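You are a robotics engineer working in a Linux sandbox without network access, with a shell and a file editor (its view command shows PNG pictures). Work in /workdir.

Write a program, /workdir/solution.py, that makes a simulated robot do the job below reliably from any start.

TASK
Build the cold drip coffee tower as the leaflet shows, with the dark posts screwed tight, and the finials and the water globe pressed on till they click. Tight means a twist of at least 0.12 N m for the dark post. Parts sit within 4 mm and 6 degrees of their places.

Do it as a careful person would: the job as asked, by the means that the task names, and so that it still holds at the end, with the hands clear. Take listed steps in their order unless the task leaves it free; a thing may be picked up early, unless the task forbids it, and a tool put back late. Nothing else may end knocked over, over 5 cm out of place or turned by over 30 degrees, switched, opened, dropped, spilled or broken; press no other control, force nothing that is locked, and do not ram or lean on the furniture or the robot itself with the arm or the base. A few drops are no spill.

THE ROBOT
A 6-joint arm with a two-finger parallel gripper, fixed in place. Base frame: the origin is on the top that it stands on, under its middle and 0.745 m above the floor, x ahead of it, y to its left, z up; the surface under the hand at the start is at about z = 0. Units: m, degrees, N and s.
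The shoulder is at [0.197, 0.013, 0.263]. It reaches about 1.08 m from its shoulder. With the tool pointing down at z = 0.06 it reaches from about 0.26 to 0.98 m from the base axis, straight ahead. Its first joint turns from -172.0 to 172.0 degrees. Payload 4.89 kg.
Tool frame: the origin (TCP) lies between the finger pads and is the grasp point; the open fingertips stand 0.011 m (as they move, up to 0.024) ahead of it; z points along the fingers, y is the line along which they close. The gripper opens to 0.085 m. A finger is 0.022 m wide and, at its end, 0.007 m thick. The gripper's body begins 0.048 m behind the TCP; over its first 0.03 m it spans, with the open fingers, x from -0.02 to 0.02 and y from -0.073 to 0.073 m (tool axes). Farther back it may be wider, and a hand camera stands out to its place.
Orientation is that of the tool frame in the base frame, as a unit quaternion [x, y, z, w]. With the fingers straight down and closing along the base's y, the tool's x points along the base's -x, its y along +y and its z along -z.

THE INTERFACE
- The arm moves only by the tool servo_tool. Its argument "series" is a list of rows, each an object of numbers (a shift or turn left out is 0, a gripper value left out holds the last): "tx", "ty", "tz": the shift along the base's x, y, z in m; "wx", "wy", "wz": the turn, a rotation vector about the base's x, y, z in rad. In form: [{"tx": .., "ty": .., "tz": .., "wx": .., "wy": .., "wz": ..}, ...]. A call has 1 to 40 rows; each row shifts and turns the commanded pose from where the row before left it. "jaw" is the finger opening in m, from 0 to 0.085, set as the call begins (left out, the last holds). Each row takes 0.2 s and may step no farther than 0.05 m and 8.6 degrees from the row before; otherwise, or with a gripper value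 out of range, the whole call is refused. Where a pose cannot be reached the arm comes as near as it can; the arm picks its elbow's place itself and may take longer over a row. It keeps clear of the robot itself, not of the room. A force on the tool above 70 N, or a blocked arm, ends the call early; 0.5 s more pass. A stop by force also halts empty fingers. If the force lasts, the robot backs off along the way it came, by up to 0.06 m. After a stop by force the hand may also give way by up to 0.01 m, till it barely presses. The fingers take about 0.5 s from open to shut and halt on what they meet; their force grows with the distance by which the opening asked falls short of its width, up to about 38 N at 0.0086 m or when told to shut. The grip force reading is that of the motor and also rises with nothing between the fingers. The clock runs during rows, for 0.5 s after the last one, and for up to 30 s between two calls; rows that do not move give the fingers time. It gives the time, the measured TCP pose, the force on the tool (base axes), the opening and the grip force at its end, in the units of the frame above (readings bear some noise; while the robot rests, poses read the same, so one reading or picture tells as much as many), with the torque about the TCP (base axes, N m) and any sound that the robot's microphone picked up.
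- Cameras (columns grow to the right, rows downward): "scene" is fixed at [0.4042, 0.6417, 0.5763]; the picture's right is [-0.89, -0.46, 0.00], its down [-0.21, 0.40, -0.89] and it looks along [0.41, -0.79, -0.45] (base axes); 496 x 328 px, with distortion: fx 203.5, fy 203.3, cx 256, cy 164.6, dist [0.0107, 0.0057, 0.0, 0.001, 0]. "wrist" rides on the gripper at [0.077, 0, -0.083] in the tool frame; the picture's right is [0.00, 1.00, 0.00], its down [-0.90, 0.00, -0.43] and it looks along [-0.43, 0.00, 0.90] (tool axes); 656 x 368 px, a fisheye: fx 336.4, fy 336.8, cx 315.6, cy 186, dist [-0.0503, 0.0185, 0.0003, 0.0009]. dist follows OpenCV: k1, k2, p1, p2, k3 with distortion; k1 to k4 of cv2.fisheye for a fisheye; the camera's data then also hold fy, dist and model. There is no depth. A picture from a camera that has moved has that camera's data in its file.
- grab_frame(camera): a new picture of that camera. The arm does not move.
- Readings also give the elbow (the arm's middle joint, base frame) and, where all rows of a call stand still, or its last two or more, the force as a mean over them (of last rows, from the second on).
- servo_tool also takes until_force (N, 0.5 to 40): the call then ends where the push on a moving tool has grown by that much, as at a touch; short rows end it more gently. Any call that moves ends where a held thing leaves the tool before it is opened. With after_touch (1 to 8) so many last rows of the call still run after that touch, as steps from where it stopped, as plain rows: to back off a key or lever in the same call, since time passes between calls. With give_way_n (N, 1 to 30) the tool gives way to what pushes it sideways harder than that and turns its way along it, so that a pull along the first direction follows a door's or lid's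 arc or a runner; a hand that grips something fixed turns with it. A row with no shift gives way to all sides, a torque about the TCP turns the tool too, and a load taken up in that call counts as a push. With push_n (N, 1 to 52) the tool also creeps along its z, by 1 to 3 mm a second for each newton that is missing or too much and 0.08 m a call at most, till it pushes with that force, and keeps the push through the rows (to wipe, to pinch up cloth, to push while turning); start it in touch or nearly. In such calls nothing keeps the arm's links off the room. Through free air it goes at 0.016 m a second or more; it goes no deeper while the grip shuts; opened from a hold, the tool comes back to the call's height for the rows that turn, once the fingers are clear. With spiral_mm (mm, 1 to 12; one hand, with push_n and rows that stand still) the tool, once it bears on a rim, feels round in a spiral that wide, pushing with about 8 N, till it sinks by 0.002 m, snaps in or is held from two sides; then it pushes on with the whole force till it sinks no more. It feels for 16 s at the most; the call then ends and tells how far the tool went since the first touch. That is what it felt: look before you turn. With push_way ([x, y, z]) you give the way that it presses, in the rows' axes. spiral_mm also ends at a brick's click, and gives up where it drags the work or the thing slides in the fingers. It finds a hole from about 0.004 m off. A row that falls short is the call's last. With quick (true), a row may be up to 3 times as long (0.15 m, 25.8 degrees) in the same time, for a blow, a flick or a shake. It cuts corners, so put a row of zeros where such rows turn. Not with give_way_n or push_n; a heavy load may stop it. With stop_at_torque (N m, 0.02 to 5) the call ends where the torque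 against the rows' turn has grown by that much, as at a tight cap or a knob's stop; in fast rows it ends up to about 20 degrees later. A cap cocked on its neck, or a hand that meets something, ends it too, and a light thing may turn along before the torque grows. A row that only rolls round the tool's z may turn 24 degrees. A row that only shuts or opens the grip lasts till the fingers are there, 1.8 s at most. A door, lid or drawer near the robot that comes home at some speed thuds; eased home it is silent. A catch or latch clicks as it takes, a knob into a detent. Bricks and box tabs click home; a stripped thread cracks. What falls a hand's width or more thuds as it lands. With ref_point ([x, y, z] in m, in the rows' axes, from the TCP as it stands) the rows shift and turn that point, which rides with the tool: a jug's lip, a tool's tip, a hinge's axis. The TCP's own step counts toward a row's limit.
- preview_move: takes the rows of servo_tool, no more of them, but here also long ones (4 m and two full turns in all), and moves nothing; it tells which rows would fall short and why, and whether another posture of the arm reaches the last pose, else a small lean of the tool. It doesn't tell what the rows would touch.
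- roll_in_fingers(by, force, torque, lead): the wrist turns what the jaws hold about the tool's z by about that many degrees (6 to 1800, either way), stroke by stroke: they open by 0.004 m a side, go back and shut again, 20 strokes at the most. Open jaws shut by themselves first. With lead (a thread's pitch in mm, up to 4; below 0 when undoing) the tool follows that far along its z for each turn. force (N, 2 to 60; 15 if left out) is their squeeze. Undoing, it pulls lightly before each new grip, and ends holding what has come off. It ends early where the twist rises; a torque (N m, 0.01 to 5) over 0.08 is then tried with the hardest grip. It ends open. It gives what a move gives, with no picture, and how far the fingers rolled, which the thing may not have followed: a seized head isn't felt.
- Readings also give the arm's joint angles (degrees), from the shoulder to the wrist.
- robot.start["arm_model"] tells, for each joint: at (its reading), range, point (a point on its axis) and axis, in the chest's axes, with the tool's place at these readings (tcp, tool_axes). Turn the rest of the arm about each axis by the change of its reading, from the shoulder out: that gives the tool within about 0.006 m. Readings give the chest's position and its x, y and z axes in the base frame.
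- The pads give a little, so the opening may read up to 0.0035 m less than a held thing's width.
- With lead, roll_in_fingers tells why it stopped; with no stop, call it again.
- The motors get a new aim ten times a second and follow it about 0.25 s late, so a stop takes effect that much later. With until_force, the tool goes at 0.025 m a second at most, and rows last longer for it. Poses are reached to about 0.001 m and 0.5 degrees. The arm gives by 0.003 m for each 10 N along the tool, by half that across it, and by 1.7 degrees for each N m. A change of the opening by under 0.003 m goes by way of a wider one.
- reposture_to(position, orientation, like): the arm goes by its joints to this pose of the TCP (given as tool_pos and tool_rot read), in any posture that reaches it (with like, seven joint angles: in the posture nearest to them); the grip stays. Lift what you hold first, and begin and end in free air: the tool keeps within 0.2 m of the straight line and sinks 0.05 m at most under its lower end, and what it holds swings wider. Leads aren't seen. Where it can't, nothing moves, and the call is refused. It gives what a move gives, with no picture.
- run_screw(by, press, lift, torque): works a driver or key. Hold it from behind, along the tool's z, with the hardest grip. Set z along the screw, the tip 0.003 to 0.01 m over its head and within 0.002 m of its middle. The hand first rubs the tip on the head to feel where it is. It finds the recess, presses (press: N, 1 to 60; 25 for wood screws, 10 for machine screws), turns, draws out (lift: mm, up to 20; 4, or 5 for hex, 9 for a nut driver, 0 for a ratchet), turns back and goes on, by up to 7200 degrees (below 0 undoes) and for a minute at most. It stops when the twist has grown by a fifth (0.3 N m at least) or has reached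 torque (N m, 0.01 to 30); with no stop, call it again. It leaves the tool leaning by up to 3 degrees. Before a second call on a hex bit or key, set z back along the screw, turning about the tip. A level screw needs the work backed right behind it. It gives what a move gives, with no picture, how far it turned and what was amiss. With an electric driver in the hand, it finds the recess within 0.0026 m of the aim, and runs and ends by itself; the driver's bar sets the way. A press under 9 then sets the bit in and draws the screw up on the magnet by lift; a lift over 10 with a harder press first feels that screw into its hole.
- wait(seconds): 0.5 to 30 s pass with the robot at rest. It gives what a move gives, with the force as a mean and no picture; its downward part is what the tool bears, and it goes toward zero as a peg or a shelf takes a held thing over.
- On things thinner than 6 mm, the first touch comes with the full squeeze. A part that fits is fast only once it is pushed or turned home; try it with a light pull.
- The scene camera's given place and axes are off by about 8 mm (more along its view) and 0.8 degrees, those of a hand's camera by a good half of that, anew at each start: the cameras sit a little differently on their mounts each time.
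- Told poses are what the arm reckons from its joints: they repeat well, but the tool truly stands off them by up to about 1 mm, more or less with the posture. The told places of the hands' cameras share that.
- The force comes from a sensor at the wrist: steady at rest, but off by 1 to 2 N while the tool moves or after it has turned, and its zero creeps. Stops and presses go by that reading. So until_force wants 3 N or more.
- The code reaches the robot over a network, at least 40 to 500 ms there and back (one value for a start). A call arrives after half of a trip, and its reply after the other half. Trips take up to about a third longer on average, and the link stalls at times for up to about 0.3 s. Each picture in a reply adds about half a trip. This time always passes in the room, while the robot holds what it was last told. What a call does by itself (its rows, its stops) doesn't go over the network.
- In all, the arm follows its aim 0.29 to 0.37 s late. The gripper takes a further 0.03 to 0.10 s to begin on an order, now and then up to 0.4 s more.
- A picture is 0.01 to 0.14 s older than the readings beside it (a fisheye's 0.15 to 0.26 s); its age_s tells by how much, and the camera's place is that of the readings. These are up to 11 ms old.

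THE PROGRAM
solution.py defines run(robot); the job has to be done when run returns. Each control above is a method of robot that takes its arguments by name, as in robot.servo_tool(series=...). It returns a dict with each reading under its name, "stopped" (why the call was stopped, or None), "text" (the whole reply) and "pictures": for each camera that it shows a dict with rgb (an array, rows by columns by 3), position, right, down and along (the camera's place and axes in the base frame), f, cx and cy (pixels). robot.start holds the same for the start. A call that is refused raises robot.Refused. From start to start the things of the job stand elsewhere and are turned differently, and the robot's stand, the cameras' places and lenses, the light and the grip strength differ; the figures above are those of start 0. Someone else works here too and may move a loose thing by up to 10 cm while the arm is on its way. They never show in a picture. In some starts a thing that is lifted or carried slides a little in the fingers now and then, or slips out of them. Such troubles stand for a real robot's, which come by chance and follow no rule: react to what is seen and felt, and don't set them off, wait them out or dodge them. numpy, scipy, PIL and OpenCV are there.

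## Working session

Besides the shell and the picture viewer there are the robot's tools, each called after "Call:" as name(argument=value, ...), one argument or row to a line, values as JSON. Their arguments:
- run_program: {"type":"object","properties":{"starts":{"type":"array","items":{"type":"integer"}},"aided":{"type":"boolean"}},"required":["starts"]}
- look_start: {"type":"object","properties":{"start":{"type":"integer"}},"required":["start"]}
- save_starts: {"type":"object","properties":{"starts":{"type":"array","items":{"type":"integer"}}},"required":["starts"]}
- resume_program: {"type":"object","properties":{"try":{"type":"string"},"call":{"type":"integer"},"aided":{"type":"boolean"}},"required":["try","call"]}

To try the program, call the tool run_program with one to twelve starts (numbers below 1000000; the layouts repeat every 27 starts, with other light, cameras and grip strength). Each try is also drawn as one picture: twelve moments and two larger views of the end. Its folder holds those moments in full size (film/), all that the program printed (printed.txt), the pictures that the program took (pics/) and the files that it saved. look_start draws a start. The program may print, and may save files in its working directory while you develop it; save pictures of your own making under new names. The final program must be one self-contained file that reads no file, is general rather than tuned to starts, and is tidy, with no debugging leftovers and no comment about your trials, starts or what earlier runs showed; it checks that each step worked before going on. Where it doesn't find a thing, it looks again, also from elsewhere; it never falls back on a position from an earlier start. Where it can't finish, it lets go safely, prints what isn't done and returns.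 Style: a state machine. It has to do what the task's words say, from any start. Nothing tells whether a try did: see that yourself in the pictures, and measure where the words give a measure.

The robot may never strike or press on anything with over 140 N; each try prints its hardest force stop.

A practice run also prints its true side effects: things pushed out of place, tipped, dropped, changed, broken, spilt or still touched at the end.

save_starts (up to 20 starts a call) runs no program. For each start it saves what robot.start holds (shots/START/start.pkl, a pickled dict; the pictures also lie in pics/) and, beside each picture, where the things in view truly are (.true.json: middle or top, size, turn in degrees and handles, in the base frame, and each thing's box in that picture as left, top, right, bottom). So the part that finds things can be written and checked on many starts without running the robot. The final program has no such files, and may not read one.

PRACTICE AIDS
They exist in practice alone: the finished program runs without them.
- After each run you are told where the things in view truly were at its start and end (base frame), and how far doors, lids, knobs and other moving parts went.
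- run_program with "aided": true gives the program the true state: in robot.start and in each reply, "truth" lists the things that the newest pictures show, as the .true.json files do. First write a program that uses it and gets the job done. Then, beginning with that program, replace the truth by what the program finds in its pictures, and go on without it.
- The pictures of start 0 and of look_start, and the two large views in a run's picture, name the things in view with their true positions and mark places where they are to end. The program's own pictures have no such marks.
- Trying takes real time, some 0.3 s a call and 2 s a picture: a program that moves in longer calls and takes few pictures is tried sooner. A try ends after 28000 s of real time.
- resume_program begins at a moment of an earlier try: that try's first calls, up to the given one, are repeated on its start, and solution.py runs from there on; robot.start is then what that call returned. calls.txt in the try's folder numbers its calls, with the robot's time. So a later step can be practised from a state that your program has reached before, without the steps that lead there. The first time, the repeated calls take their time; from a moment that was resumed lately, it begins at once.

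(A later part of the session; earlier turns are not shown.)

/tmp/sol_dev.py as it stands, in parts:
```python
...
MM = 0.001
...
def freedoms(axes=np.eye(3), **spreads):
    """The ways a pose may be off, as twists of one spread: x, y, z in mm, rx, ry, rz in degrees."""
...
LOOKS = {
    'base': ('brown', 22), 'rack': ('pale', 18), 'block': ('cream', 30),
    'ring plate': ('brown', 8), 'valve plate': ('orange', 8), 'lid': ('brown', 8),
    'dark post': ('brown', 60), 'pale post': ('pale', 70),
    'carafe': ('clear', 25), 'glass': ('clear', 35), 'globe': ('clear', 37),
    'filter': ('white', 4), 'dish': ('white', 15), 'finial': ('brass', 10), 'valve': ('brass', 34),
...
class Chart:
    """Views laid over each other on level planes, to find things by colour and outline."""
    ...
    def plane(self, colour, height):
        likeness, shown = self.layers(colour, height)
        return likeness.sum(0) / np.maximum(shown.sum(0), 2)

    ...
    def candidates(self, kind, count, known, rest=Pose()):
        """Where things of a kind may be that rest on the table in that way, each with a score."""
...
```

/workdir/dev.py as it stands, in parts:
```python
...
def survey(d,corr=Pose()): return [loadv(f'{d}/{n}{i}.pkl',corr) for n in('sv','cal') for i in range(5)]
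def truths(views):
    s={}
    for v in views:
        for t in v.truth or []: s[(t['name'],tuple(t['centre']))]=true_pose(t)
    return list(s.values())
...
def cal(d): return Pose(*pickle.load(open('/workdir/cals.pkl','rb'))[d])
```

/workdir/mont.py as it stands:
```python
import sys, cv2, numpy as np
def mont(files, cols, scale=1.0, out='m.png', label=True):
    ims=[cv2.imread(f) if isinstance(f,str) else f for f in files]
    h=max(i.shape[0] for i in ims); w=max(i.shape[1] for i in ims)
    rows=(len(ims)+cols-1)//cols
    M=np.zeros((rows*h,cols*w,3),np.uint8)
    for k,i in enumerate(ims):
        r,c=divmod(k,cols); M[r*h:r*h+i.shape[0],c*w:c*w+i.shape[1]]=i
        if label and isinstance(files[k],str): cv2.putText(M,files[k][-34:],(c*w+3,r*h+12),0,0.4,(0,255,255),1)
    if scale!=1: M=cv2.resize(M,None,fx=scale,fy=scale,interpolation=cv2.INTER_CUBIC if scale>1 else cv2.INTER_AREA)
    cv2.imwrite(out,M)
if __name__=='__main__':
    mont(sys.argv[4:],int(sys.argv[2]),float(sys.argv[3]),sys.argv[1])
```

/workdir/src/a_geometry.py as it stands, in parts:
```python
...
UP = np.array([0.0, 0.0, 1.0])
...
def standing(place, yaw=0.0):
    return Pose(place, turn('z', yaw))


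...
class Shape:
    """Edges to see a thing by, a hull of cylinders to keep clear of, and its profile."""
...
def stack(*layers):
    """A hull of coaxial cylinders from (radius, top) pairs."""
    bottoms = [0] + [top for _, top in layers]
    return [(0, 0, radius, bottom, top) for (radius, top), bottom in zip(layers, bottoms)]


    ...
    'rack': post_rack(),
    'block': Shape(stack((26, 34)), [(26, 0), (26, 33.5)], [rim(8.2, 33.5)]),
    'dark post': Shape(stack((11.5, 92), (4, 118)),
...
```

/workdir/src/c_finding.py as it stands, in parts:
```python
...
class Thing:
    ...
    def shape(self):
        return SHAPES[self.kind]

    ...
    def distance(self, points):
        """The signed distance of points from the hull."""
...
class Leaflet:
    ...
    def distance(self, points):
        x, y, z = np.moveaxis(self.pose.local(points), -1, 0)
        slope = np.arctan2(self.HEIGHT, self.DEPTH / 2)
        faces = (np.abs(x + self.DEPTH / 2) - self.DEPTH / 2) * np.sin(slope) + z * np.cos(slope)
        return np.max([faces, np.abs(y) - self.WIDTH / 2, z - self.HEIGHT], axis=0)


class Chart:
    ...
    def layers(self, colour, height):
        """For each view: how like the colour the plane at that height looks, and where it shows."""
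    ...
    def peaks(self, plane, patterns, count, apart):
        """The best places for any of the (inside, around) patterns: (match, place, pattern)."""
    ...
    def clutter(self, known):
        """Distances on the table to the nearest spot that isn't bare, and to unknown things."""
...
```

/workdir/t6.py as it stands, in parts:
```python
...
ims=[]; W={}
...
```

```bash
cd /workdir; cat src/c_finding.py; cat dev.py; cat t6.py
```

```text
# ---------------------------------------------------------------- finding things

# Mean and spread of log(red / green), log(green / blue) and log(green), against the table.
COLOURS = {
    'table': ((0.0, 0.0, -0.1), (0.04, 0.05, 0.35)),
    'brown': ((0.29, 0.2, -0.5), (0.08, 0.11, 0.4)),
    'orange': ((0.39, 0.42, 0.0), (0.06, 0.1, 0.25)),
    'brass': ((0.22, 0.63, -0.2), (0.09, 0.18, 0.55)),
    'pale': ((0.14, 0.32, 0.15), (0.06, 0.1, 0.3)),
    'cream': ((0.07, 0.25, 0.38), (0.07, 0.08, 0.25)),
    'white': ((-0.04, -0.04, 0.5), (0.06, 0.07, 0.22)),
    'clear': ((-0.09, -0.03, 0.2), (0.05, 0.06, 0.2)),
    'paper': ((0.0, 0.03, 0.35), (0.05, 0.06, 0.2)),
}

# The colour of each kind of thing, and the height (mm) at which it is looked for.
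LOOKS = {
    'base': ('brown', 22), 'rack': ('pale', 18), 'block': ('cream', 30),
    'ring plate': ('brown', 8), 'valve plate': ('orange', 8), 'lid': ('brown', 8),
    'dark post': ('brown', 60), 'pale post': ('pale', 70),
    'carafe': ('clear', 25), 'glass': ('clear', 35), 'globe': ('clear', 37),
    'filter': ('white', 4), 'dish': ('white', 15), 'finial': ('brass', 10), 'valve': ('brass', 34),
}


@dataclass(eq=False)
class Thing:
    kind: str
    pose: Pose
    score: float = 1.0

    @property
    def shape(self):
        return SHAPES[self.kind]

    @property
    def middle(self):
        return self.pose(UP * self.shape.height / 2)

    def distance(self, points):
        """The signed distance of points from the hull."""
        local = self.pose.local(points)[..., None, :]
        x, y, radius, bottom, top = self.shape.hull.T
        across = np.hypot(local[..., 0] - x, local[..., 1] - y) - radius
        along = np.maximum(bottom - local[..., 2], local[..., 2] - top)
        outside = np.hypot(np.maximum(across, 0), np.maximum(along, 0))
        return (outside + np.minimum(np.maximum(across, along), 0)).min(-1)


class Leaflet:
    """The standing leaflet, a tent; its pose is the middle of its front foot, with x to the front."""
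    WIDTH, HEIGHT, DEPTH = 0.43, 0.255, 0.33
    kind = 'leaflet'

    def __init__(self, pose):
        self.pose = pose

    def distance(self, points):
        x, y, z = np.moveaxis(self.pose.local(points), -1, 0)
        slope = np.arctan2(self.HEIGHT, self.DEPTH / 2)
        faces = (np.abs(x + self.DEPTH / 2) - self.DEPTH / 2) * np.sin(slope) + z * np.cos(slope)
        return np.max([faces, np.abs(y) - self.WIDTH / 2, z - self.HEIGHT], axis=0)


class Chart:
    """Views laid over each other on level planes, to find things by colour and outline."""
    STEP = 0.002
    CORNER = np.array([0.16, -0.7, 0.0])
    SIZE = (500, 590)
    CLUTTER_HEIGHT = 0.1

    def __init__(self, views):
        self.views = views
        self.places = self.CORNER + np.dstack([*np.indices(self.SIZE), np.zeros(self.SIZE)]) * self.STEP
        self.hues = []
        for view in views:
            logs = np.log(cv2.GaussianBlur(view.colour, (0, 0), 0.8) + 0.02)
            self.hues.append(np.dstack([-np.diff(logs, axis=2), logs[..., 1]]))
        self.pixels = {}

    def layers(self, colour, height):
        """For each view: how like the colour the plane at that height looks, and where it shows."""
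        if height not in self.pixels:
            self.pixels[height] = [view.project(self.places + height * UP).astype(np.float32)
                                   for view in self.views]
        mean, spread = np.float32(COLOURS[colour])
        likeness = [np.exp(-(((hue - mean) / spread) ** 2).sum(2) / 3) * view.free
                    for hue, view in zip(self.hues, self.views)]
        return [np.array([cv2.remap(image, pixels, None, cv2.INTER_LINEAR)
                          for image, pixels in zip(images, self.pixels[height])])
                for images in (likeness, [view.free for view in self.views])]

    def plane(self, colour, height):
        likeness, shown = self.layers(colour, height)
        return likeness.sum(0) / np.maximum(shown.sum(0), 2)

    def offsets(self, reach):
        count = int(reach / self.STEP)
        return np.dstack([*np.mgrid[-count:count + 1, -count:count + 1], np.zeros((2 * count + 1,) * 2)]) * self.STEP

    def peaks(self, plane, patterns, count, apart):
        """The best places for any of the (inside, around) patterns: (match, place, pattern)."""
        matches = np.array([cv2.filter2D(plane, -1, np.float32(inside / inside.sum() - around / around.sum()))
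                            for inside, around in patterns])
        best = matches.max(0)
        for _ in range(count):
            cell = np.unravel_index(best.argmax(), best.shape)
            yield float(best[cell]), self.places[cell], matches[:, cell[0], cell[1]].argmax()
            cv2.circle(best, (int(cell[1]), int(cell[0])), int(apart / self.STEP), -1, -1)

    def leaflet(self):
        yaws = np.arange(20.0, 71, 2)
        patterns = []
        for yaw in yaws:
            x, y, _ = np.moveaxis(self.offsets(0.25) @ turn('z', yaw), 2, 0)
            inside = (x < 0) & (x > -0.016) & (np.abs(y) < Leaflet.WIDTH / 2)
            in_front = (x > 0) & (x < 0.016) & (np.abs(y) < Leaflet.WIDTH / 2)
            beside = (x < 0) & (x > -0.03) & (np.abs(np.abs(y) - Leaflet.WIDTH / 2 - 0.015) < 0.012)
            patterns.append((inside, in_front | beside))
        match, place, pattern = next(self.peaks(self.plane('paper', 0.002), patterns, 1, 0))
        return Leaflet(standing(place, yaws[pattern])) if match > 0.15 else None

    def candidates(self, kind, count, known, rest=Pose()):
        """Where things of a kind may be that rest on the table in that way, each with a score."""
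        shape, (colour, height) = SHAPES[kind], LOOKS[kind]
        height = rest(UP * height * MM)[2]
        period = shape.symmetry if rest.lean < 1 else 360
        poses = [standing((0, 0, 0), yaw) @ rest for yaw in np.arange(0, period or 1, 10)]
        offsets = self.offsets(np.hypot(shape.radius, shape.height / 2 * (rest.lean > 1)) + 0.014)
        gaps = [Thing(kind, pose).distance(offsets + height * UP) for pose in poses]
        patterns = [(gap < 0, (gap > 0.003) & (gap < 0.012)) for gap in gaps]
        plane = self.plane(colour, height)
        for thing in known:
            plane[thing.distance(self.places[::2, ::2] + height * UP).repeat(2, 0).repeat(2, 1) < 0.002] = 0
        guesses = [(match, poses[pattern].shifted(place))
                   for match, place, pattern in self.peaks(plane, patterns, count + 2, 0.02)]
        for rack in [thing for thing in known if thing.kind == 'rack' and 'post' in kind and rest.lean < 1]:
            pegs = rack.pose([(x * MM, y * MM, 0.02) for x, y in PEGS])
            guesses += [(0.7 * self.at(plane, peg), standing(peg)) for peg in pegs]
        twists = freedoms(x=3, y=3, **({'rz': 4} if period else {}))
        others = [thing for thing in known if thing.kind not in ('leaflet', 'rack')]
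        for match, guess in guesses:
            if match > 0.05:
                middle = Thing(kind, guess).middle
                nearest = sorted(self.views, key=lambda view: np.linalg.norm(view.camera.p - middle))
                found = fit(shape, guess, nearest[:5], twists, others, middle)
                yield Thing(kind, found.pose, found.score + min(match, 0.5))

    def choose(self, wanted, known, rests=lambda kind: [Pose()]):
        """The likeliest things for a list of kinds, no two in one place."""
        wanted, found = list(wanted), []
        offers = [thing for kind in set(wanted) for rest in rests(kind)
                  for thing in self.candidates(kind, wanted.count(kind), known, rest)]
        for thing in sorted(offers, key=lambda thing: -thing.score):
            apart = all(min(other.distance(thing.middle), thing.distance(other.middle)) > 0.003
                        for other in found)
            if thing.kind in wanted and thing.score > 0.75 and apart:
                wanted.remove(thing.kind)
                found.append(thing)
        return found

    def at(self, image, points):
        """The values of a chart's image under these points."""
        cells = np.round((points - self.CORNER)[..., :2] / self.STEP).astype(int)
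        return image[np.clip(cells[..., 0], 0, self.SIZE[0] - 1), np.clip(cells[..., 1], 0, self.SIZE[1] - 1)]

    def clutter(self, known):
        """Distances on the table to the nearest spot that isn't bare, and to unknown things."""
        bare = cv2.medianBlur(self.layers('table', 0.0)[0].max(0), 5) > 0.5
        dark = np.max([cv2.remap(hue[..., 2], pixels, None, cv2.INTER_LINEAR, borderValue=-9)
                       for hue, pixels in zip(self.hues, self.pixels[0.0])], axis=0) < -0.45
        unknown = ~bare & ~dark & (self.layers('table', 0.0)[1].sum(0) > 0.99)
        for thing in known:
            for height in (0.0, 0.03):
                unknown &= thing.distance(self.places[::2, ::2] + height * UP).repeat(2, 0).repeat(2, 1) > 0.02
        unknown = cv2.morphologyEx(unknown.astype(np.uint8), cv2.MORPH_OPEN, np.ones((8, 8)))
        return [cv2.distanceTransform(mask.astype(np.uint8), cv2.DIST_L2, 5) * self.STEP
                for mask in (bare, unknown == 0)]
import glob,pickle,json,sys,time
src=''.join(open(f).read() for f in sorted(glob.glob('/workdir/src/[a-w]_*.py')))
open('/tmp/sol_dev.py','w').write(src); sys.path.insert(0,'/tmp')
from sol_dev import *
from mont import mont
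NAMES={'tower base':'base','coffee carafe':'carafe','wide ring plate':'ring plate','grounds glass':'glass','ceramic filter':'filter','drip dish':'dish','drip valve':'valve','globe lid':'lid','brass finial':'finial','water globe':'globe'}
def true_pose(t):
    k=NAMES.get(t['name'],t['name']); p=np.array([*t['centre'][:2],t['foot_top_z'][0]]); yaw=t['yaw']+90
    if 'plate' in k: p=p-polar(yaw,0.016)
    return k,standing(p,yaw)
def loadv(f,corr=Pose()):
    d=pickle.load(open(f,'rb')); v=View(d.get('pic',d),d['last']['width'] if 'last' in d else 0.085,corr); v.truth=d.get('truth'); return v
SURV=sorted(glob.glob('runs/012_*')+glob.glob('runs/017_*'),key=lambda d:int(d.split('start')[1]))
def survey(d,corr=Pose()): return [loadv(f'{d}/{n}{i}.pkl',corr) for n in('sv','cal') for i in range(5)]
def truths(views):
    s={}
    for v in views:
        for t in v.truth or []: s[(t['name'],tuple(t['centre']))]=true_pose(t)
    return list(s.values())
def crop(view,items,size=None,zoom=5,others=(),mask=False,centre=None):
    px=[view.project(view.outline(s,p,others)[0]) for s,p in items]
    a=np.vstack(px) if centre is None else None
    if centre is None:
        if not len(a): return np.zeros((10,10,3),np.uint8)
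        centre=(a.max(0)+a.min(0))/2; size=size or int(np.ptp(a,axis=0).max()+16)
    o=np.round(np.array(centre)-size/2).astype(int); zoom=zoom if zoom<50 else zoom/size
    rgb=view.rgb[...,::-1].copy()
    if mask: rgb[view.free==0]=rgb[view.free==0]//2+np.array([60,0,0],np.uint8)
    M=np.array([[zoom,0,-o[0]*zoom],[0,zoom,-o[1]*zoom]],float); im=cv2.warpAffine(rgb,M,(int(size*zoom),)*2,flags=cv2.INTER_CUBIC)
    for q in px:
        for u in q: cv2.circle(im,tuple(np.round((u-o)*zoom*8).astype(int)),8,(0,255,0),-1,cv2.LINE_AA,3)
    return im
def cal(d): return Pose(*pickle.load(open('/workdir/cals.pkl','rb'))[d])
from dev import *
ims=[]; W={}
for d in SURV[int(sys.argv[1])::2]:
    V=survey(d,cal(d))[:5]; T=truths(V); t0=time.time(); ch=Chart(V); L=ch.leaflet(); known=[L]
    known+=ch.choose(['base','rack','ring plate','valve plate','block'],known)
    known+=ch.choose(['dark post','pale post','finial']*3+['lid','carafe','glass','globe','filter','dish','valve'],known)
    out=[]
    for c in sorted(known[1:],key=lambda c:c.kind):
        e,kk=min((np.linalg.norm((c.pose.p-p.p)[:2]),q) for q,p in T)
        out.append('%s %.2f%s'%(c.kind[:4],c.score,'' if kk==c.kind and e<0.004 or c.kind in('rack','block') else '?' if e>0.03 else '!%s%.0f'%(kk,e*1000)))
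    bare,unk=ch.clutter(known); print(d[9:],len(known),'%.0fs'%(time.time()-t0),*out)
    pickle.dump(([(k.kind,k.pose.p,k.pose.R) for k in known],bare,unk),open('pics/world%s.pkl'%d.split('start')[1],'wb'))
    im=np.dstack([(bare>0)*120,(bare>0)*120,(bare>0)*120+(unk==0)*255]).astype(np.uint8)
    for k in known: im[np.abs(k.distance(ch.places+UP*0.003))<0.002]=(0,255,0)
    ims.append(im[::-1,::-1])
mont(ims,4,0.7,'pics/m%s.png'%sys.argv[1])
```

```bash
cd /workdir; cat lib1.py; cat kin.py; cat t7.py t8.py t9.py | head -60; ls runs; ls runs/016_start0 | head -40
```

```text
import numpy as np, cv2, time, pickle
from scipy.spatial.transform import Rotation as Rot
def attitude(yaw,tilt=0.0):
    return Rot.from_euler('ZY',[yaw,-tilt],degrees=True).as_matrix()@np.diag([-1.,1,-1])
def polar(a,r=1.): return np.array([r*np.cos(np.radians(a)),r*np.sin(np.radians(a)),0])
KEYS=['tx','ty','tz','wx','wy','wz']
class Arm:
    def __init__(s,robot):
        s.r=robot; s.last=robot.start; s.sync(); s.n=0
    def sync(s):
        s.p=np.array(s.last['tool_pos']); s.R=Rot.from_quat(s.last['tool_rot']).as_matrix()
    def pr(s,tag,rep):
        s.last=rep
        extra={k:(v[:45] if isinstance(v,str) and 'force on the tool' in v else v) for k,v in rep.items() if not k.startswith('stopped in') and k not in ('text','time','tool_pos','tool_rot','force','wrist_torque','width','finger_force','joint angles','elbow','chest position','chest axes','pictures','truth',"joints allow a turn about the tool's z of") and v is not None}
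        print(tag,rep['time'],rep['tool_pos'],'e',np.round((rep['tool_pos']-s.p)*1000,1),'F',rep['force'],'T',rep['wrist_torque'],'w',rep['width'],rep['finger_force'],extra)
        return rep
    def go(s,p=None,R=None,step=0.045,tag=None,still=0,**k):
        R=s.R if R is None else R; p=s.p if p is None else np.array(p,float)
        d=p-s.p; w=Rot.from_matrix(R@s.R.T).as_rotvec()
        n=max(1,int(np.ceil(max(np.linalg.norm(d)/step,np.degrees(np.linalg.norm(w))/8))))
        rows=[dict(zip(KEYS,map(float,np.r_[d,w]/n)))]*n+[dict(tx=0.0)]*still
        rep=s.last=s.r.servo_tool(series=rows,**k); s.p=p; s.R=R
        if tag or rep['stopped']: s.pr(tag or 'go',rep)
        if rep['stopped']: s.wait('  after'); s.sync()
        return rep
    def z(s,z,**k): return s.go([s.p[0],s.p[1],z],**k)
    def wait(s,tag=None):
        s.last=s.r.wait(seconds=0.5)
        if tag: s.pr(tag,s.last)
    def jaw(s,w,tag='jaw'): return s.go(jaw=w,still=3,tag=tag)
    def shot(s,name=None,cam='wrist'):
        s.wait(); rep=s.r.grab_frame(camera=cam); s.n+=1
        pic=rep['pictures'][cam]
        pickle.dump(dict(pic=pic,truth=rep.get('truth'),last={k:v for k,v in s.last.items() if k!='pictures'}),open(f'{name or "s%02d"%s.n}.pkl','wb'))
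        return pic
    def truth(s,name):
        print('TRUTH',[(t['centre'],t['yaw'],t['tilt']) for t in s.r.grab_frame(camera='scene')['truth'] if t['name']==name])
import numpy as np
from scipy.spatial.transform import Rotation as Rot
def attitude(yaw,tilt=0.0):
    return Rot.from_euler('ZY',[yaw,-tilt],degrees=True).as_matrix()@np.diag([-1.,1,-1])
class Kin:
    def __init__(s,start):
        m=start['arm_model']; k=[i for i,a in enumerate(m['axis']) if np.any(a)]; s.k=k
        C=np.array(start['chest axes']).T; o=np.array(start['chest position'])
        s.at=np.radians(np.array(m['at'])[k]); s.rng=np.radians(np.array(m['range'])[k])
        s.pt=np.array(m['point'])[k]@C.T+o; s.ax=np.array(m['axis'])[k]@C.T; s.ax/=np.linalg.norm(s.ax,axis=1)[:,None]
        s.tcp=C@m['tcp']+o; s.R=C@np.array(m['tool_axes']).T
    def fk(s,q):
        R=np.eye(3); t=np.zeros(3); P=[];A=[]
        for p,a,Ri in zip(s.pt,s.ax,Rot.from_rotvec(s.ax*(q-s.at)[:,None]).as_matrix()):
            P.append(R@p+t); A.append(R@a); t=t+R@(p-Ri@p); R=R@Ri
        return R@s.tcp+t,R@s.R,np.array(P),np.array(A)
    def ik(s,p,R,q):
        q=q.copy()
        for _ in range(40):
            pp,RR,P,A=s.fk(q); e=np.r_[p-pp,0.3*Rot.from_matrix(R@RR.T).as_rotvec()]
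            if np.linalg.norm(e)<1e-4: return q
            J=np.r_[np.cross(A,pp-P).T,0.3*A.T]
            d=J.T@np.linalg.solve(J@J.T+1e-4*np.eye(6),e); q=np.clip(q+d*min(1,0.4/abs(d).max()),s.rng[:,0],s.rng[:,1])
        return None
from tune import *
S=[(survey(d,cal(d))) for d in SURV[:6]]
ro=[];bo=[];cr=[];cb=[]
def col(V,P):
    o=[]
    for v in V:
        px=v.project(P); ok=sample(v.free,px)>.99
        if ok.mean()>.8: c=np.log(sample(v.colour,px[ok])+.02); o.append(np.median(np.c_[c[:,0]-c[:,1],c[:,1]-c[:,2],c[:,1]],0))
    return o
for V in S:
    T=truths(V); pl=[p for k,p in T if k=='pale post']; y=pl[0].yaw-90
    pl.sort(key=lambda p:p.p[0]); r=standing(pl[1].p*[1,1,0]+polar(y-90,0.03),y); ro.append((r,V[3:6],1)); cr+=col(V[:5],r(np.array([(x,y,.02) for x in(-.08,-.03,.03) for y in (-.05,-.03,0)])))
    ch=Chart(V[:5]); pk=next(ch.peaks(ch.plane('pale',.03)*0+cv2.GaussianBlur(np.float32(np.mean([cv2.remap(h[...,2]*(h[...,1]>.1),p,None,1) for h,p in zip(ch.hues,ch.pixels[.03])],0)),(0,0),3)*(np.linalg.norm(ch.places-[.76,-.07,0],axis=2)<.12),[(np.linalg.norm(ch.offsets(.04),axis=2)<.027,np.linalg.norm(ch.offsets(.04),axis=2)>.033)],1,0))
    b=fit(SHAPES['block'],standing(pk[1]),V[:5],freedoms(x=3,y=3,z=4)); print(b.pose.p,b.score); bo.append((standing(b.pose.p*[1,1,0]),V[1:5],1)); cb+=col(V[:5],b.pose.p+polar(np.arange(0,360,30.),.018)+UP*.03)
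for a in cr,cb: print(*['  '+str(np.round(np.percentile(np.array(a)[:,i],[2,20,50,80,98]),2)) for i in range(3)])
mont([crop(S[0][3],[(SHAPES['rack'],ro[0][0])],zoom=450),crop(S[1][5],[(SHAPES['rack'],ro[1][0])]+[(SHAPES[k],p) for k,p in truths(S[1]) if 'post' in k],zoom=450),crop(S[0][3],[(SHAPES['block'],bo[0][0])],zoom=450),crop(S[0][1],[(SHAPES['block'],bo[0][0])],zoom=450)],4,1,'pics/m1.png')
print(tune(lambda a,b:post_rack(a,b),[168,112],ro,lim=8,fr=dict(x=1,y=1,rz=1)))
print(tune(lambda a,b,c:Shape(H,[(a,0),(a,b)],[rim(c,b)]),[26,30,8],bo,lim=8))
from tune import *
S=[(survey(d,cal(d))) for d in SURV[:6]]; c=cal('runs/017_start0')
if sys.argv[1]=='0':
    ro=[]
    for V in S:
        T=truths(V); pl=[p for k,p in T if k=='pale post']; y=pl[0].yaw-90
        pl.sort(key=lambda p:p.p[0]); ro.append((standing(pl[1].p*[1,1,0]+polar(y-90,0.03),y),V[2:6],1))
    print(tune(lambda a,b:post_rack(a,b),[164,104],ro,lim=8,fr=dict(x=.5,y=.5,rz=1)))
else:
    ims=[]
    for n,p in [('posts',(.748,-.348)),('posts1',(.748,-.348)),('posts2',(.748,-.348)),('posts',(.704,-.388)),('posts1',(.704,-.388)),('posts2',(.704,-.388))]:
        v=loadv(f'runs/008_start0/{n}.pkl',c); p=np.array([*p,0.02]); d=unit((v.camera.p-p)*[1,1,0]); u=np.cross(UP,d); res=.2
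        x,y=np.meshgrid((np.arange(260)-130)*res,128-np.arange(680)*res)
        im=cv2.remap(v.rgb[...,::-1],v.project(p+(x[...,None]*u+y[...,None]*UP)*MM).astype(np.float32),None,cv2.INTER_CUBIC); im=(255*(im/255.)**0.7).astype(np.uint8)
        for z in range(0,125,10): cv2.putText(im,'-%d'%z,(0,int((128-z)/res)+4),0,0.4,(0,255,0),1)
        for q in (-10,10): im[::6,130+q*5]=(0,255,0)
        ims.append(im)
    mont(ims,6,1,'pics/m1.png')
from dev import *
ims=[]
for d,k in [('runs/012_start7','glass'),('runs/017_start12','glass'),('runs/017_start13','carafe')]:
    V=survey(d,cal(d))[:5]; p=dict(truths(V))[k]; ch=Chart(V)
    print(d,fit(SHAPES[k],p,V,freedoms(x=3,y=3)).score,ch.at(ch.plane('clear',.035),p.p),[(round(c.score,2),round(np.linalg.norm(c.pose.p-p.p),3)) for c in ch.candidates(k,1,[])])
    ims+=[crop(v,[],size=90,zoom=3,centre=v.project(p.p+UP*.04)) for v in V]
mont(ims,5,1,'pics/m1.png')
002_start1
004_start0
005_start0
006_start0
007_start0
008_start0
009_start0
010_start0
011_start0
012_start1
012_start11
012_start7
013_start0
014_start0
015_start0
016_start0
017_start0
017_start10
017_start12
017_start13
017_start14
017_start2
017_start3
017_start4
017_start5
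017_start6
017_start8
017_start9
calls.txt
end.pkl
film
film.png
globe_held.pkl
globe_on.pkl
globe_over.pkl
globe_pre.pkl
lid_over.pkl
lid_pre.pkl
pics
printed.txt
solution.py
valve_held.pkl
valve_over.pkl
valve_pre.pkl
```

View /workdir/start0/pics/000_scene.png

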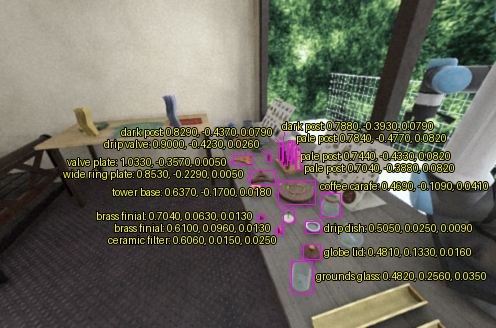

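```bash
cd /workdir; python - <<'E'
import re
s=open('src/c_finding.py').read()
s=s.replace("""                   for match, place, pattern in self.peaks(plane, patterns, count + 2, 0.02)]""",
"""                   for match, place, pattern in self.peaks(plane, patterns, count + (5 if shape.clear else 3),
                                                           np.clip(1.3 * shape.radius, 0.02, 0.045))]""")
i=s.index("    def clutter(self, known):")
s=s[:i]+'''    def clutter(self, known):
        """The distance from each place to what isn't bare table, and unknown things that stand on it."""
        likeness, shown = self.layers('table', 0.0)
        bare = cv2.medianBlur(likeness.max(0), 5) > 0.5
        taken = cv2.morphologyEx((~bare).astype(np.uint8), cv2.MORPH_OPEN, np.ones((6, 6)))
        _, labels, stats, _ = cv2.connectedComponentsWithStats(taken)
        unknown = []
        for label in np.flatnonzero((stats[:, 4] > 120) & (stats[:, 4] < 6000)):
            cells = (labels == label) & (shown.sum(0) > 0.99)
            if cells.any() and all(thing.distance(self.places[cells]).min() > 0.005 for thing in known):
                unknown += [Thing('clutter', standing(place)) for place in self.places[::10, ::10][cells[::10, ::10]]]
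        return cv2.distanceTransform(bare.astype(np.uint8), cv2.DIST_L2, 5) * self.STEP, unknown
'''
s=s.replace("    CLUTTER_HEIGHT = 0.1\n","")
open('src/c_finding.py','w').write(s)
s=open('src/a_geometry.py').read()
s=s.replace("""    'block': Shape(""","""    'clutter': Shape(stack((18, 100)), [(18, 0), (18, 100)]),
    'block': Shape(""")
open('src/a_geometry.py','w').write(s)
s=open('t6.py').read()
s=s.replace("for k in known],bare,unk)","for k in known+unk],bare)").replace("(bare>0)*120+(unk==0)*255","(bare>0)*120").replace("    ims.append","    for k in unk: im[np.abs(k.distance(ch.places+UP*0.05))<0.002]=(0,0,255)\n    ims.append")
open('t6.py','w').write(s)
E
(python t6.py 0 > /tmp/a0 2>&1 &  sleep 1; python t6.py 1 > /tmp/a1 2>&1; wait); cat /tmp/a0 /tmp/a1
```

```text
start0 20 7s base 1.18 bloc 1.43 cara 1.08 dark 1.24? dark 1.12 dark 1.08 dish 1.30 filt 1.32 fini 1.40 fini 1.38 fini 1.38? glas 1.11 glob 1.20? lid 1.19 pale 0.97 rack 0.78 ring 1.35 valv 1.18 valv 1.35
start2 22 7s base 1.25 bloc 1.41 cara 1.06 dark 1.23? dark 1.19 dark 1.17 dish 1.30 filt 1.27 fini 1.39 fini 1.38? fini 1.37 glas 1.14 glob 1.16? lid 1.20 pale 1.08 pale 1.01 pale 0.81!pale post22 rack 0.84 ring 1.33 valv 1.27 valv 1.36
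start4 22 7s base 1.19 bloc 1.41 cara 1.07 dark 1.11? dark 1.05 dark 0.91 dish 1.28 filt 1.29 fini 1.41 fini 1.41 fini 1.39? glas 1.16 glob 1.17? lid 1.24 pale 1.19 pale 1.11 pale 1.05 rack 1.09 ring 1.34 valv 1.26 valv 1.37
start6 22 6s base 1.13 bloc 1.42 cara 1.12 dark 1.21 dark 1.08? dark 1.05 dish 1.29 filt 1.31 fini 1.34 fini 1.34? fini 1.33 glas 1.16 glob 1.21? lid 1.12 pale 1.11 pale 1.05 pale 1.02 rack 0.90 ring 1.33 valv 1.15 valv 1.35
start8 22 7s base 1.19 bloc 1.44 cara 1.18 dark 1.15 dark 1.13? dark 1.03 dish 1.42 filt 1.33 fini 1.38 fini 1.34? fini 1.29 glas 1.12 glob 1.20? lid 1.23 pale 1.17 pale 1.15 pale 1.12 rack 0.96 ring 1.35 valv 1.15 valv 1.38
start10 22 7s base 1.16 bloc 1.42 cara 1.01 dark 1.23? dark 1.20 dark 1.05 dish 1.39 filt 1.32 fini 1.37 fini 1.37? fini 1.36 glas 1.07 glob 1.14? lid 1.16 pale 1.16 pale 1.09 pale 1.02 rack 1.02 ring 1.34 valv 1.26 valv 1.35
start12 22 7s base 1.13 bloc 1.42 cara 1.02 dark 1.01 dark 0.99? dark 0.93 dish 1.35 filt 1.33 fini 1.38 fini 1.34? fini 1.08 glas 1.06 glob 1.20? lid 1.21 pale 1.11 pale 1.11 pale 1.10 rack 0.92 ring 1.20 valv 1.21 valv 1.35
start14 22 7s base 1.17 bloc 1.43 cara 1.07 dark 1.24? dark 1.18 dark 1.11 dish 1.36 filt 1.30 fini 1.36 fini 1.34? fini 1.26 glas 1.08 glob 1.20? lid 1.20 pale 1.02 pale 0.99 pale 0.80 rack 0.82 ring 1.33 valv 1.19 valv 1.36
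start1 22 7s base 1.15 bloc 1.42 cara 1.00 dark 1.19? dark 1.17 dark 1.16 dish 1.33 filt 1.25 fini 1.38 fini 1.38 fini 1.36? glas 1.01 glob 1.14? lid 1.12 pale 1.11 pale 1.08 pale 1.08 rack 0.94 ring 1.33 valv 1.19 valv 1.34
start3 22 7s base 1.17 bloc 1.42 cara 1.09 dark 1.22? dark 1.03 dark 0.97 dish 1.41 filt 1.32 fini 1.38 fini 1.25? fini 1.22 glas 1.11 glob 1.10? lid 1.19 pale 1.10 pale 1.05 pale 1.00 rack 1.08 ring 1.33 valv 1.27 valv 1.38
start5 22 7s base 1.17 bloc 1.42 cara 1.04 dark 1.10? dark 0.97 dark 0.89 dish 1.35 filt 1.31 fini 1.39 fini 1.36? fini 1.23 glas 1.11 glob 1.19? lid 1.27 pale 1.10 pale 1.08 pale 1.05 rack 1.11 ring 1.34 valv 1.23 valv 1.36
start7 21 6s base 1.14 bloc 1.43 cara 1.05 dark 1.17 dark 1.16 dark 1.01? dish 1.37 filt 1.24 fini 1.36 fini 1.33? fini 1.33 glob 1.18? lid 1.15 pale 1.11 pale 1.08 pale 1.08 rack 1.03 ring 1.33 valv 1.25 valv 1.31
start9 16 6s base 1.19 bloc 1.43 cara 1.04 dish 1.41 filt 1.34 fini 1.39? fini 1.37 fini 1.33 glas 1.12 glob 1.13? lid 1.24 pale 0.79 ring 1.35 valv 1.23 valv 1.38
start11 22 6s base 1.16 bloc 1.43 cara 1.00 dark 1.12? dark 1.10 dark 0.97 dish 1.42 filt 1.25 fini 1.39 fini 1.38? fini 1.36 glas 1.12 glob 1.08? lid 1.28 pale 1.04 pale 1.03 pale 1.03 rack 1.17 ring 1.33 valv 1.18 valv 1.35
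start13 22 7s base 1.17 bloc 1.42 cara 0.84 dark 1.00? dark 0.97 dark 0.83 dish 1.39 filt 1.26 fini 1.38? fini 1.36 fini 1.34 glas 1.11 glob 1.18? lid 1.20 pale 1.16 pale 1.05 pale 1.03 rack 1.10 ring 1.33 valv 1.28 valv 1.34
```

```bash
cd /workdir; cat > t9.py <<'E'
from dev import *
ims=[]
for d,k in [('runs/012_start7','glass'),('runs/017_start13','carafe'),('runs/017_start9','rack')]:
    V=survey(d,cal(d))[:5]; ch=Chart(V); c,h=LOOKS[k]
    pl=ch.plane(c,h*MM); im=cv2.cvtColor(np.uint8(np.clip(pl*400,0,255)),cv2.COLOR_GRAY2BGR)
    if k!='rack':
        p=dict(truths(V))[k]; im[np.abs(Thing(k,p).distance(ch.places+UP*h*MM)-.004)<0.001]=(0,0,255)
    for t in ch.candidates(k,1,[]):
        im[np.abs(t.distance(ch.places+UP*h*MM))<0.001]=(0,255,0); print(k,t.pose.p.round(3),round(t.score,2))
    ims.append(im[::-1,::-1])
mont(ims,3,1,'pics/m1.png')
E
python t9.py
```

```text
glass [0.437 0.341 0.   ] 0.43
glass [0.408 0.041 0.   ] 0.46
glass [0.502 0.116 0.   ] 0.69
glass [0.262 0.073 0.   ] 0.37
glass [0.227 0.067 0.   ] 0.39
glass [0.242 0.092 0.   ] 0.46
carafe [ 0.51  -0.094  0.   ] 0.75
carafe [ 0.369 -0.093  0.   ] 0.54
carafe [ 0.617 -0.021  0.   ] 0.84
carafe [ 1.073 -0.701  0.   ] 0.39
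carafe [0.377 0.411 0.   ] 0.12
carafe [ 0.512 -0.143  0.   ] 0.14
rack [ 0.74  -0.401  0.   ] 0.67
rack [ 0.692 -0.396  0.   ] 0.41
rack [ 0.722 -0.439  0.   ] 0.38
rack [ 0.73  -0.346  0.   ] 0.38
```

View /workdir/pics/m1.png

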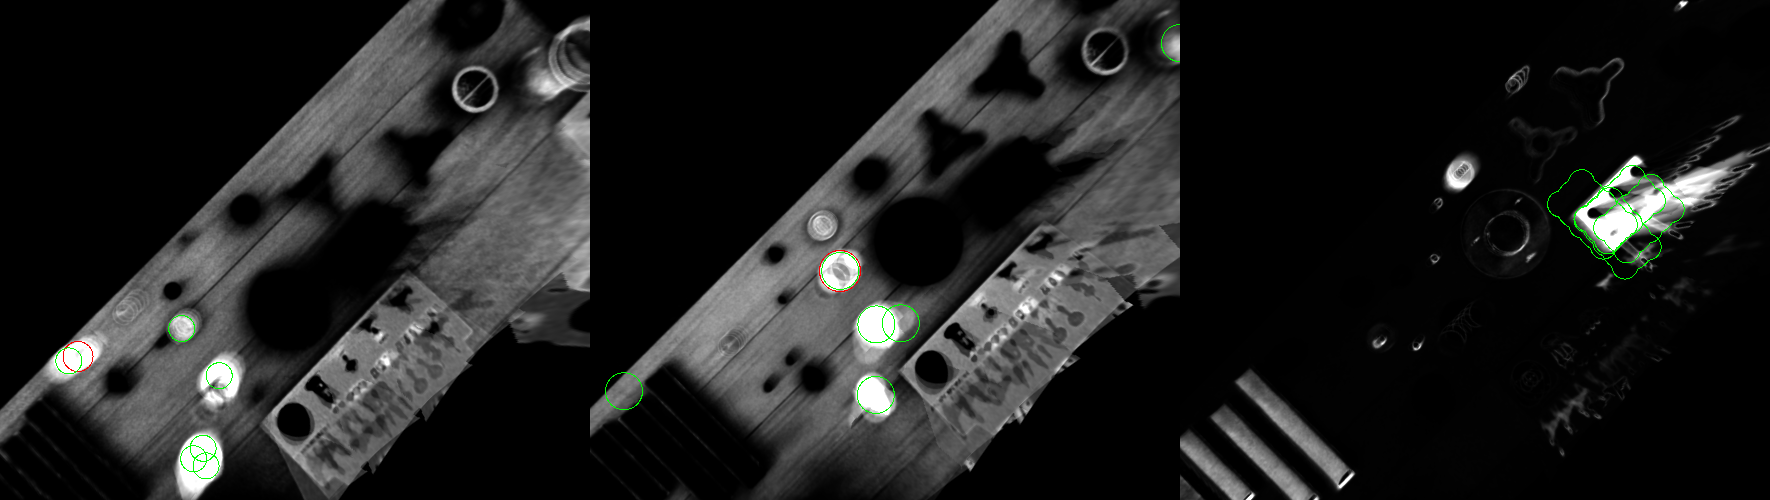

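```bash
cd /workdir; python - <<'E'
s=open('src/c_finding.py').read()
s=s.replace("""        twists = freedoms(x=3, y=3, **({'rz': 4} if period else {}))
""","""        spreads = (10, 3) if shape.clear or kind == 'rack' else (3,)
""")
s=s.replace("""                found = fit(shape, guess, nearest[:5], twists, others, middle)
                yield Thing(kind, found.pose, found.score + min(match, 0.5))
""","""                for spread in spreads:
                    twists = freedoms(x=spread, y=spread, **({'rz': 4} if period else {}))
                    found = fit(shape, guess, nearest[:5], twists, others, Thing(kind, guess).middle)
                    guess = found.pose
                yield Thing(kind, found.pose, found.score + min(match, 0.5))
""")
s=s.replace("count + (5 if shape.clear else 3)","count + (4 if shape.clear else 2)")
open('src/c_finding.py','w').write(s)
E
(python t6.py 0 > /tmp/a0 2>&1 &  sleep 1; python t6.py 1 > /tmp/a1 2>&1; wait); cat /tmp/a0 /tmp/a1 | sed 's/fini 1.[0-9?]* //g; s/bloc 1.4. //; s/dish 1.[0-9]* //; s/filt 1.[0-9]* //'
```

```text
start0 22 8s base 1.18 cara 1.08 dark 1.24? dark 1.23 dark 1.07 glas 1.11 glob 1.20? lid 1.19 pale 1.12 pale 1.07 pale 0.97 rack 0.93 ring 1.35 valv 1.18 valv 1.35
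start2 22 8s base 1.25 cara 1.06 dark 1.18 dark 1.17? dark 1.07 glas 1.14 glob 1.16? lid 1.20 pale 1.10 pale 1.09 pale 0.99 rack 1.02 ring 1.33 valv 1.27 valv 1.36
start4 22 8s base 1.19 cara 1.07 dark 1.11? dark 1.05 dark 0.91 glas 1.16 glob 1.17? lid 1.24 pale 1.19 pale 1.11 pale 1.05 rack 1.09 ring 1.34 valv 1.26 valv 1.37
start6 22 8s base 1.13 cara 1.11 dark 1.21 dark 1.11 dark 1.08? glas 1.16 glob 1.21? lid 1.12 pale 1.11 pale 1.05 pale 1.02 rack 0.89 ring 1.33 valv 1.15 valv 1.35
start8 22 9s base 1.19 cara 1.18 dark 1.30 dark 1.25? dark 1.15 glas 1.12 glob 1.20? lid 1.23 pale 1.17 pale 1.15 pale 1.12 rack 0.90 ring 1.35 valv 1.15 valv 1.38
start10 22 8s base 1.16 cara 1.01 dark 1.23? dark 1.20 dark 1.05 glas 1.07 glob 1.14? lid 1.16 pale 1.16 pale 1.09 pale 1.02 rack 1.03 ring 1.34 valv 1.26 valv 1.35
start12 22 7s base 1.13 cara 1.02 dark 1.01? dark 1.01 dark 0.93 glas 1.06 glob 1.20? lid 1.21 pale 1.11 pale 1.11 pale 1.10 rack 0.92 ring 1.20 valv 1.21 valv 1.35
start14 22 6s base 1.17 cara 1.07 dark 1.19? dark 1.10 dark 0.97 glas 1.08 glob 1.20? lid 1.20 pale 1.14 pale 1.07 pale 1.01 rack 1.01 ring 1.33 valv 1.19 valv 1.36
start1 22 8s base 1.15 cara 1.00 dark 1.19? dark 1.17 dark 1.16 glas 1.01 glob 1.14? lid 1.12 pale 1.11 pale 1.08 pale 1.08 rack 0.94 ring 1.33 valv 1.19 valv 1.34
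start3 22 8s base 1.17 cara 1.09 dark 1.22? dark 1.03 dark 0.97 glas 1.11 glob 1.10? lid 1.19 pale 1.10 pale 1.05 pale 1.00 rack 1.08 ring 1.33 valv 1.27 valv 1.38
start5 22 8s base 1.17 cara 1.04 dark 1.10? dark 0.97 dark 0.89 glas 1.11 glob 1.19? lid 1.27 pale 1.10 pale 1.08 pale 1.05 rack 1.11 ring 1.34 valv 1.23 valv 1.36
start7 22 8s base 1.14 cara 1.05 dark 1.17 dark 1.16 dark 1.01? glas 1.14 glob 1.18? lid 1.15 pale 1.11 pale 1.08 pale 1.08 rack 1.03 ring 1.33 valv 1.25 valv 1.31
start9 22 8s base 1.19 cara 1.04 dark 1.27 dark 1.10? dark 1.07 glas 1.12 glob 1.13? lid 1.24 pale 1.16 pale 1.14 pale 1.04 rack 0.88 ring 1.35 valv 1.23 valv 1.38
start11 22 8s base 1.16 cara 1.00 dark 1.12? dark 1.09 dark 0.97 glas 1.12 glob 1.08? lid 1.28 pale 1.04 pale 1.03 pale 1.03 rack 1.16 ring 1.33 valv 1.18 valv 1.35
start13 22 7s base 1.17 cara 0.84 dark 1.00? dark 0.97 dark 0.83 glas 1.11 glob 1.18? lid 1.20 pale 1.16 pale 1.05 pale 1.03 rack 1.10 ring 1.33 valv 1.28 valv 1.34
```

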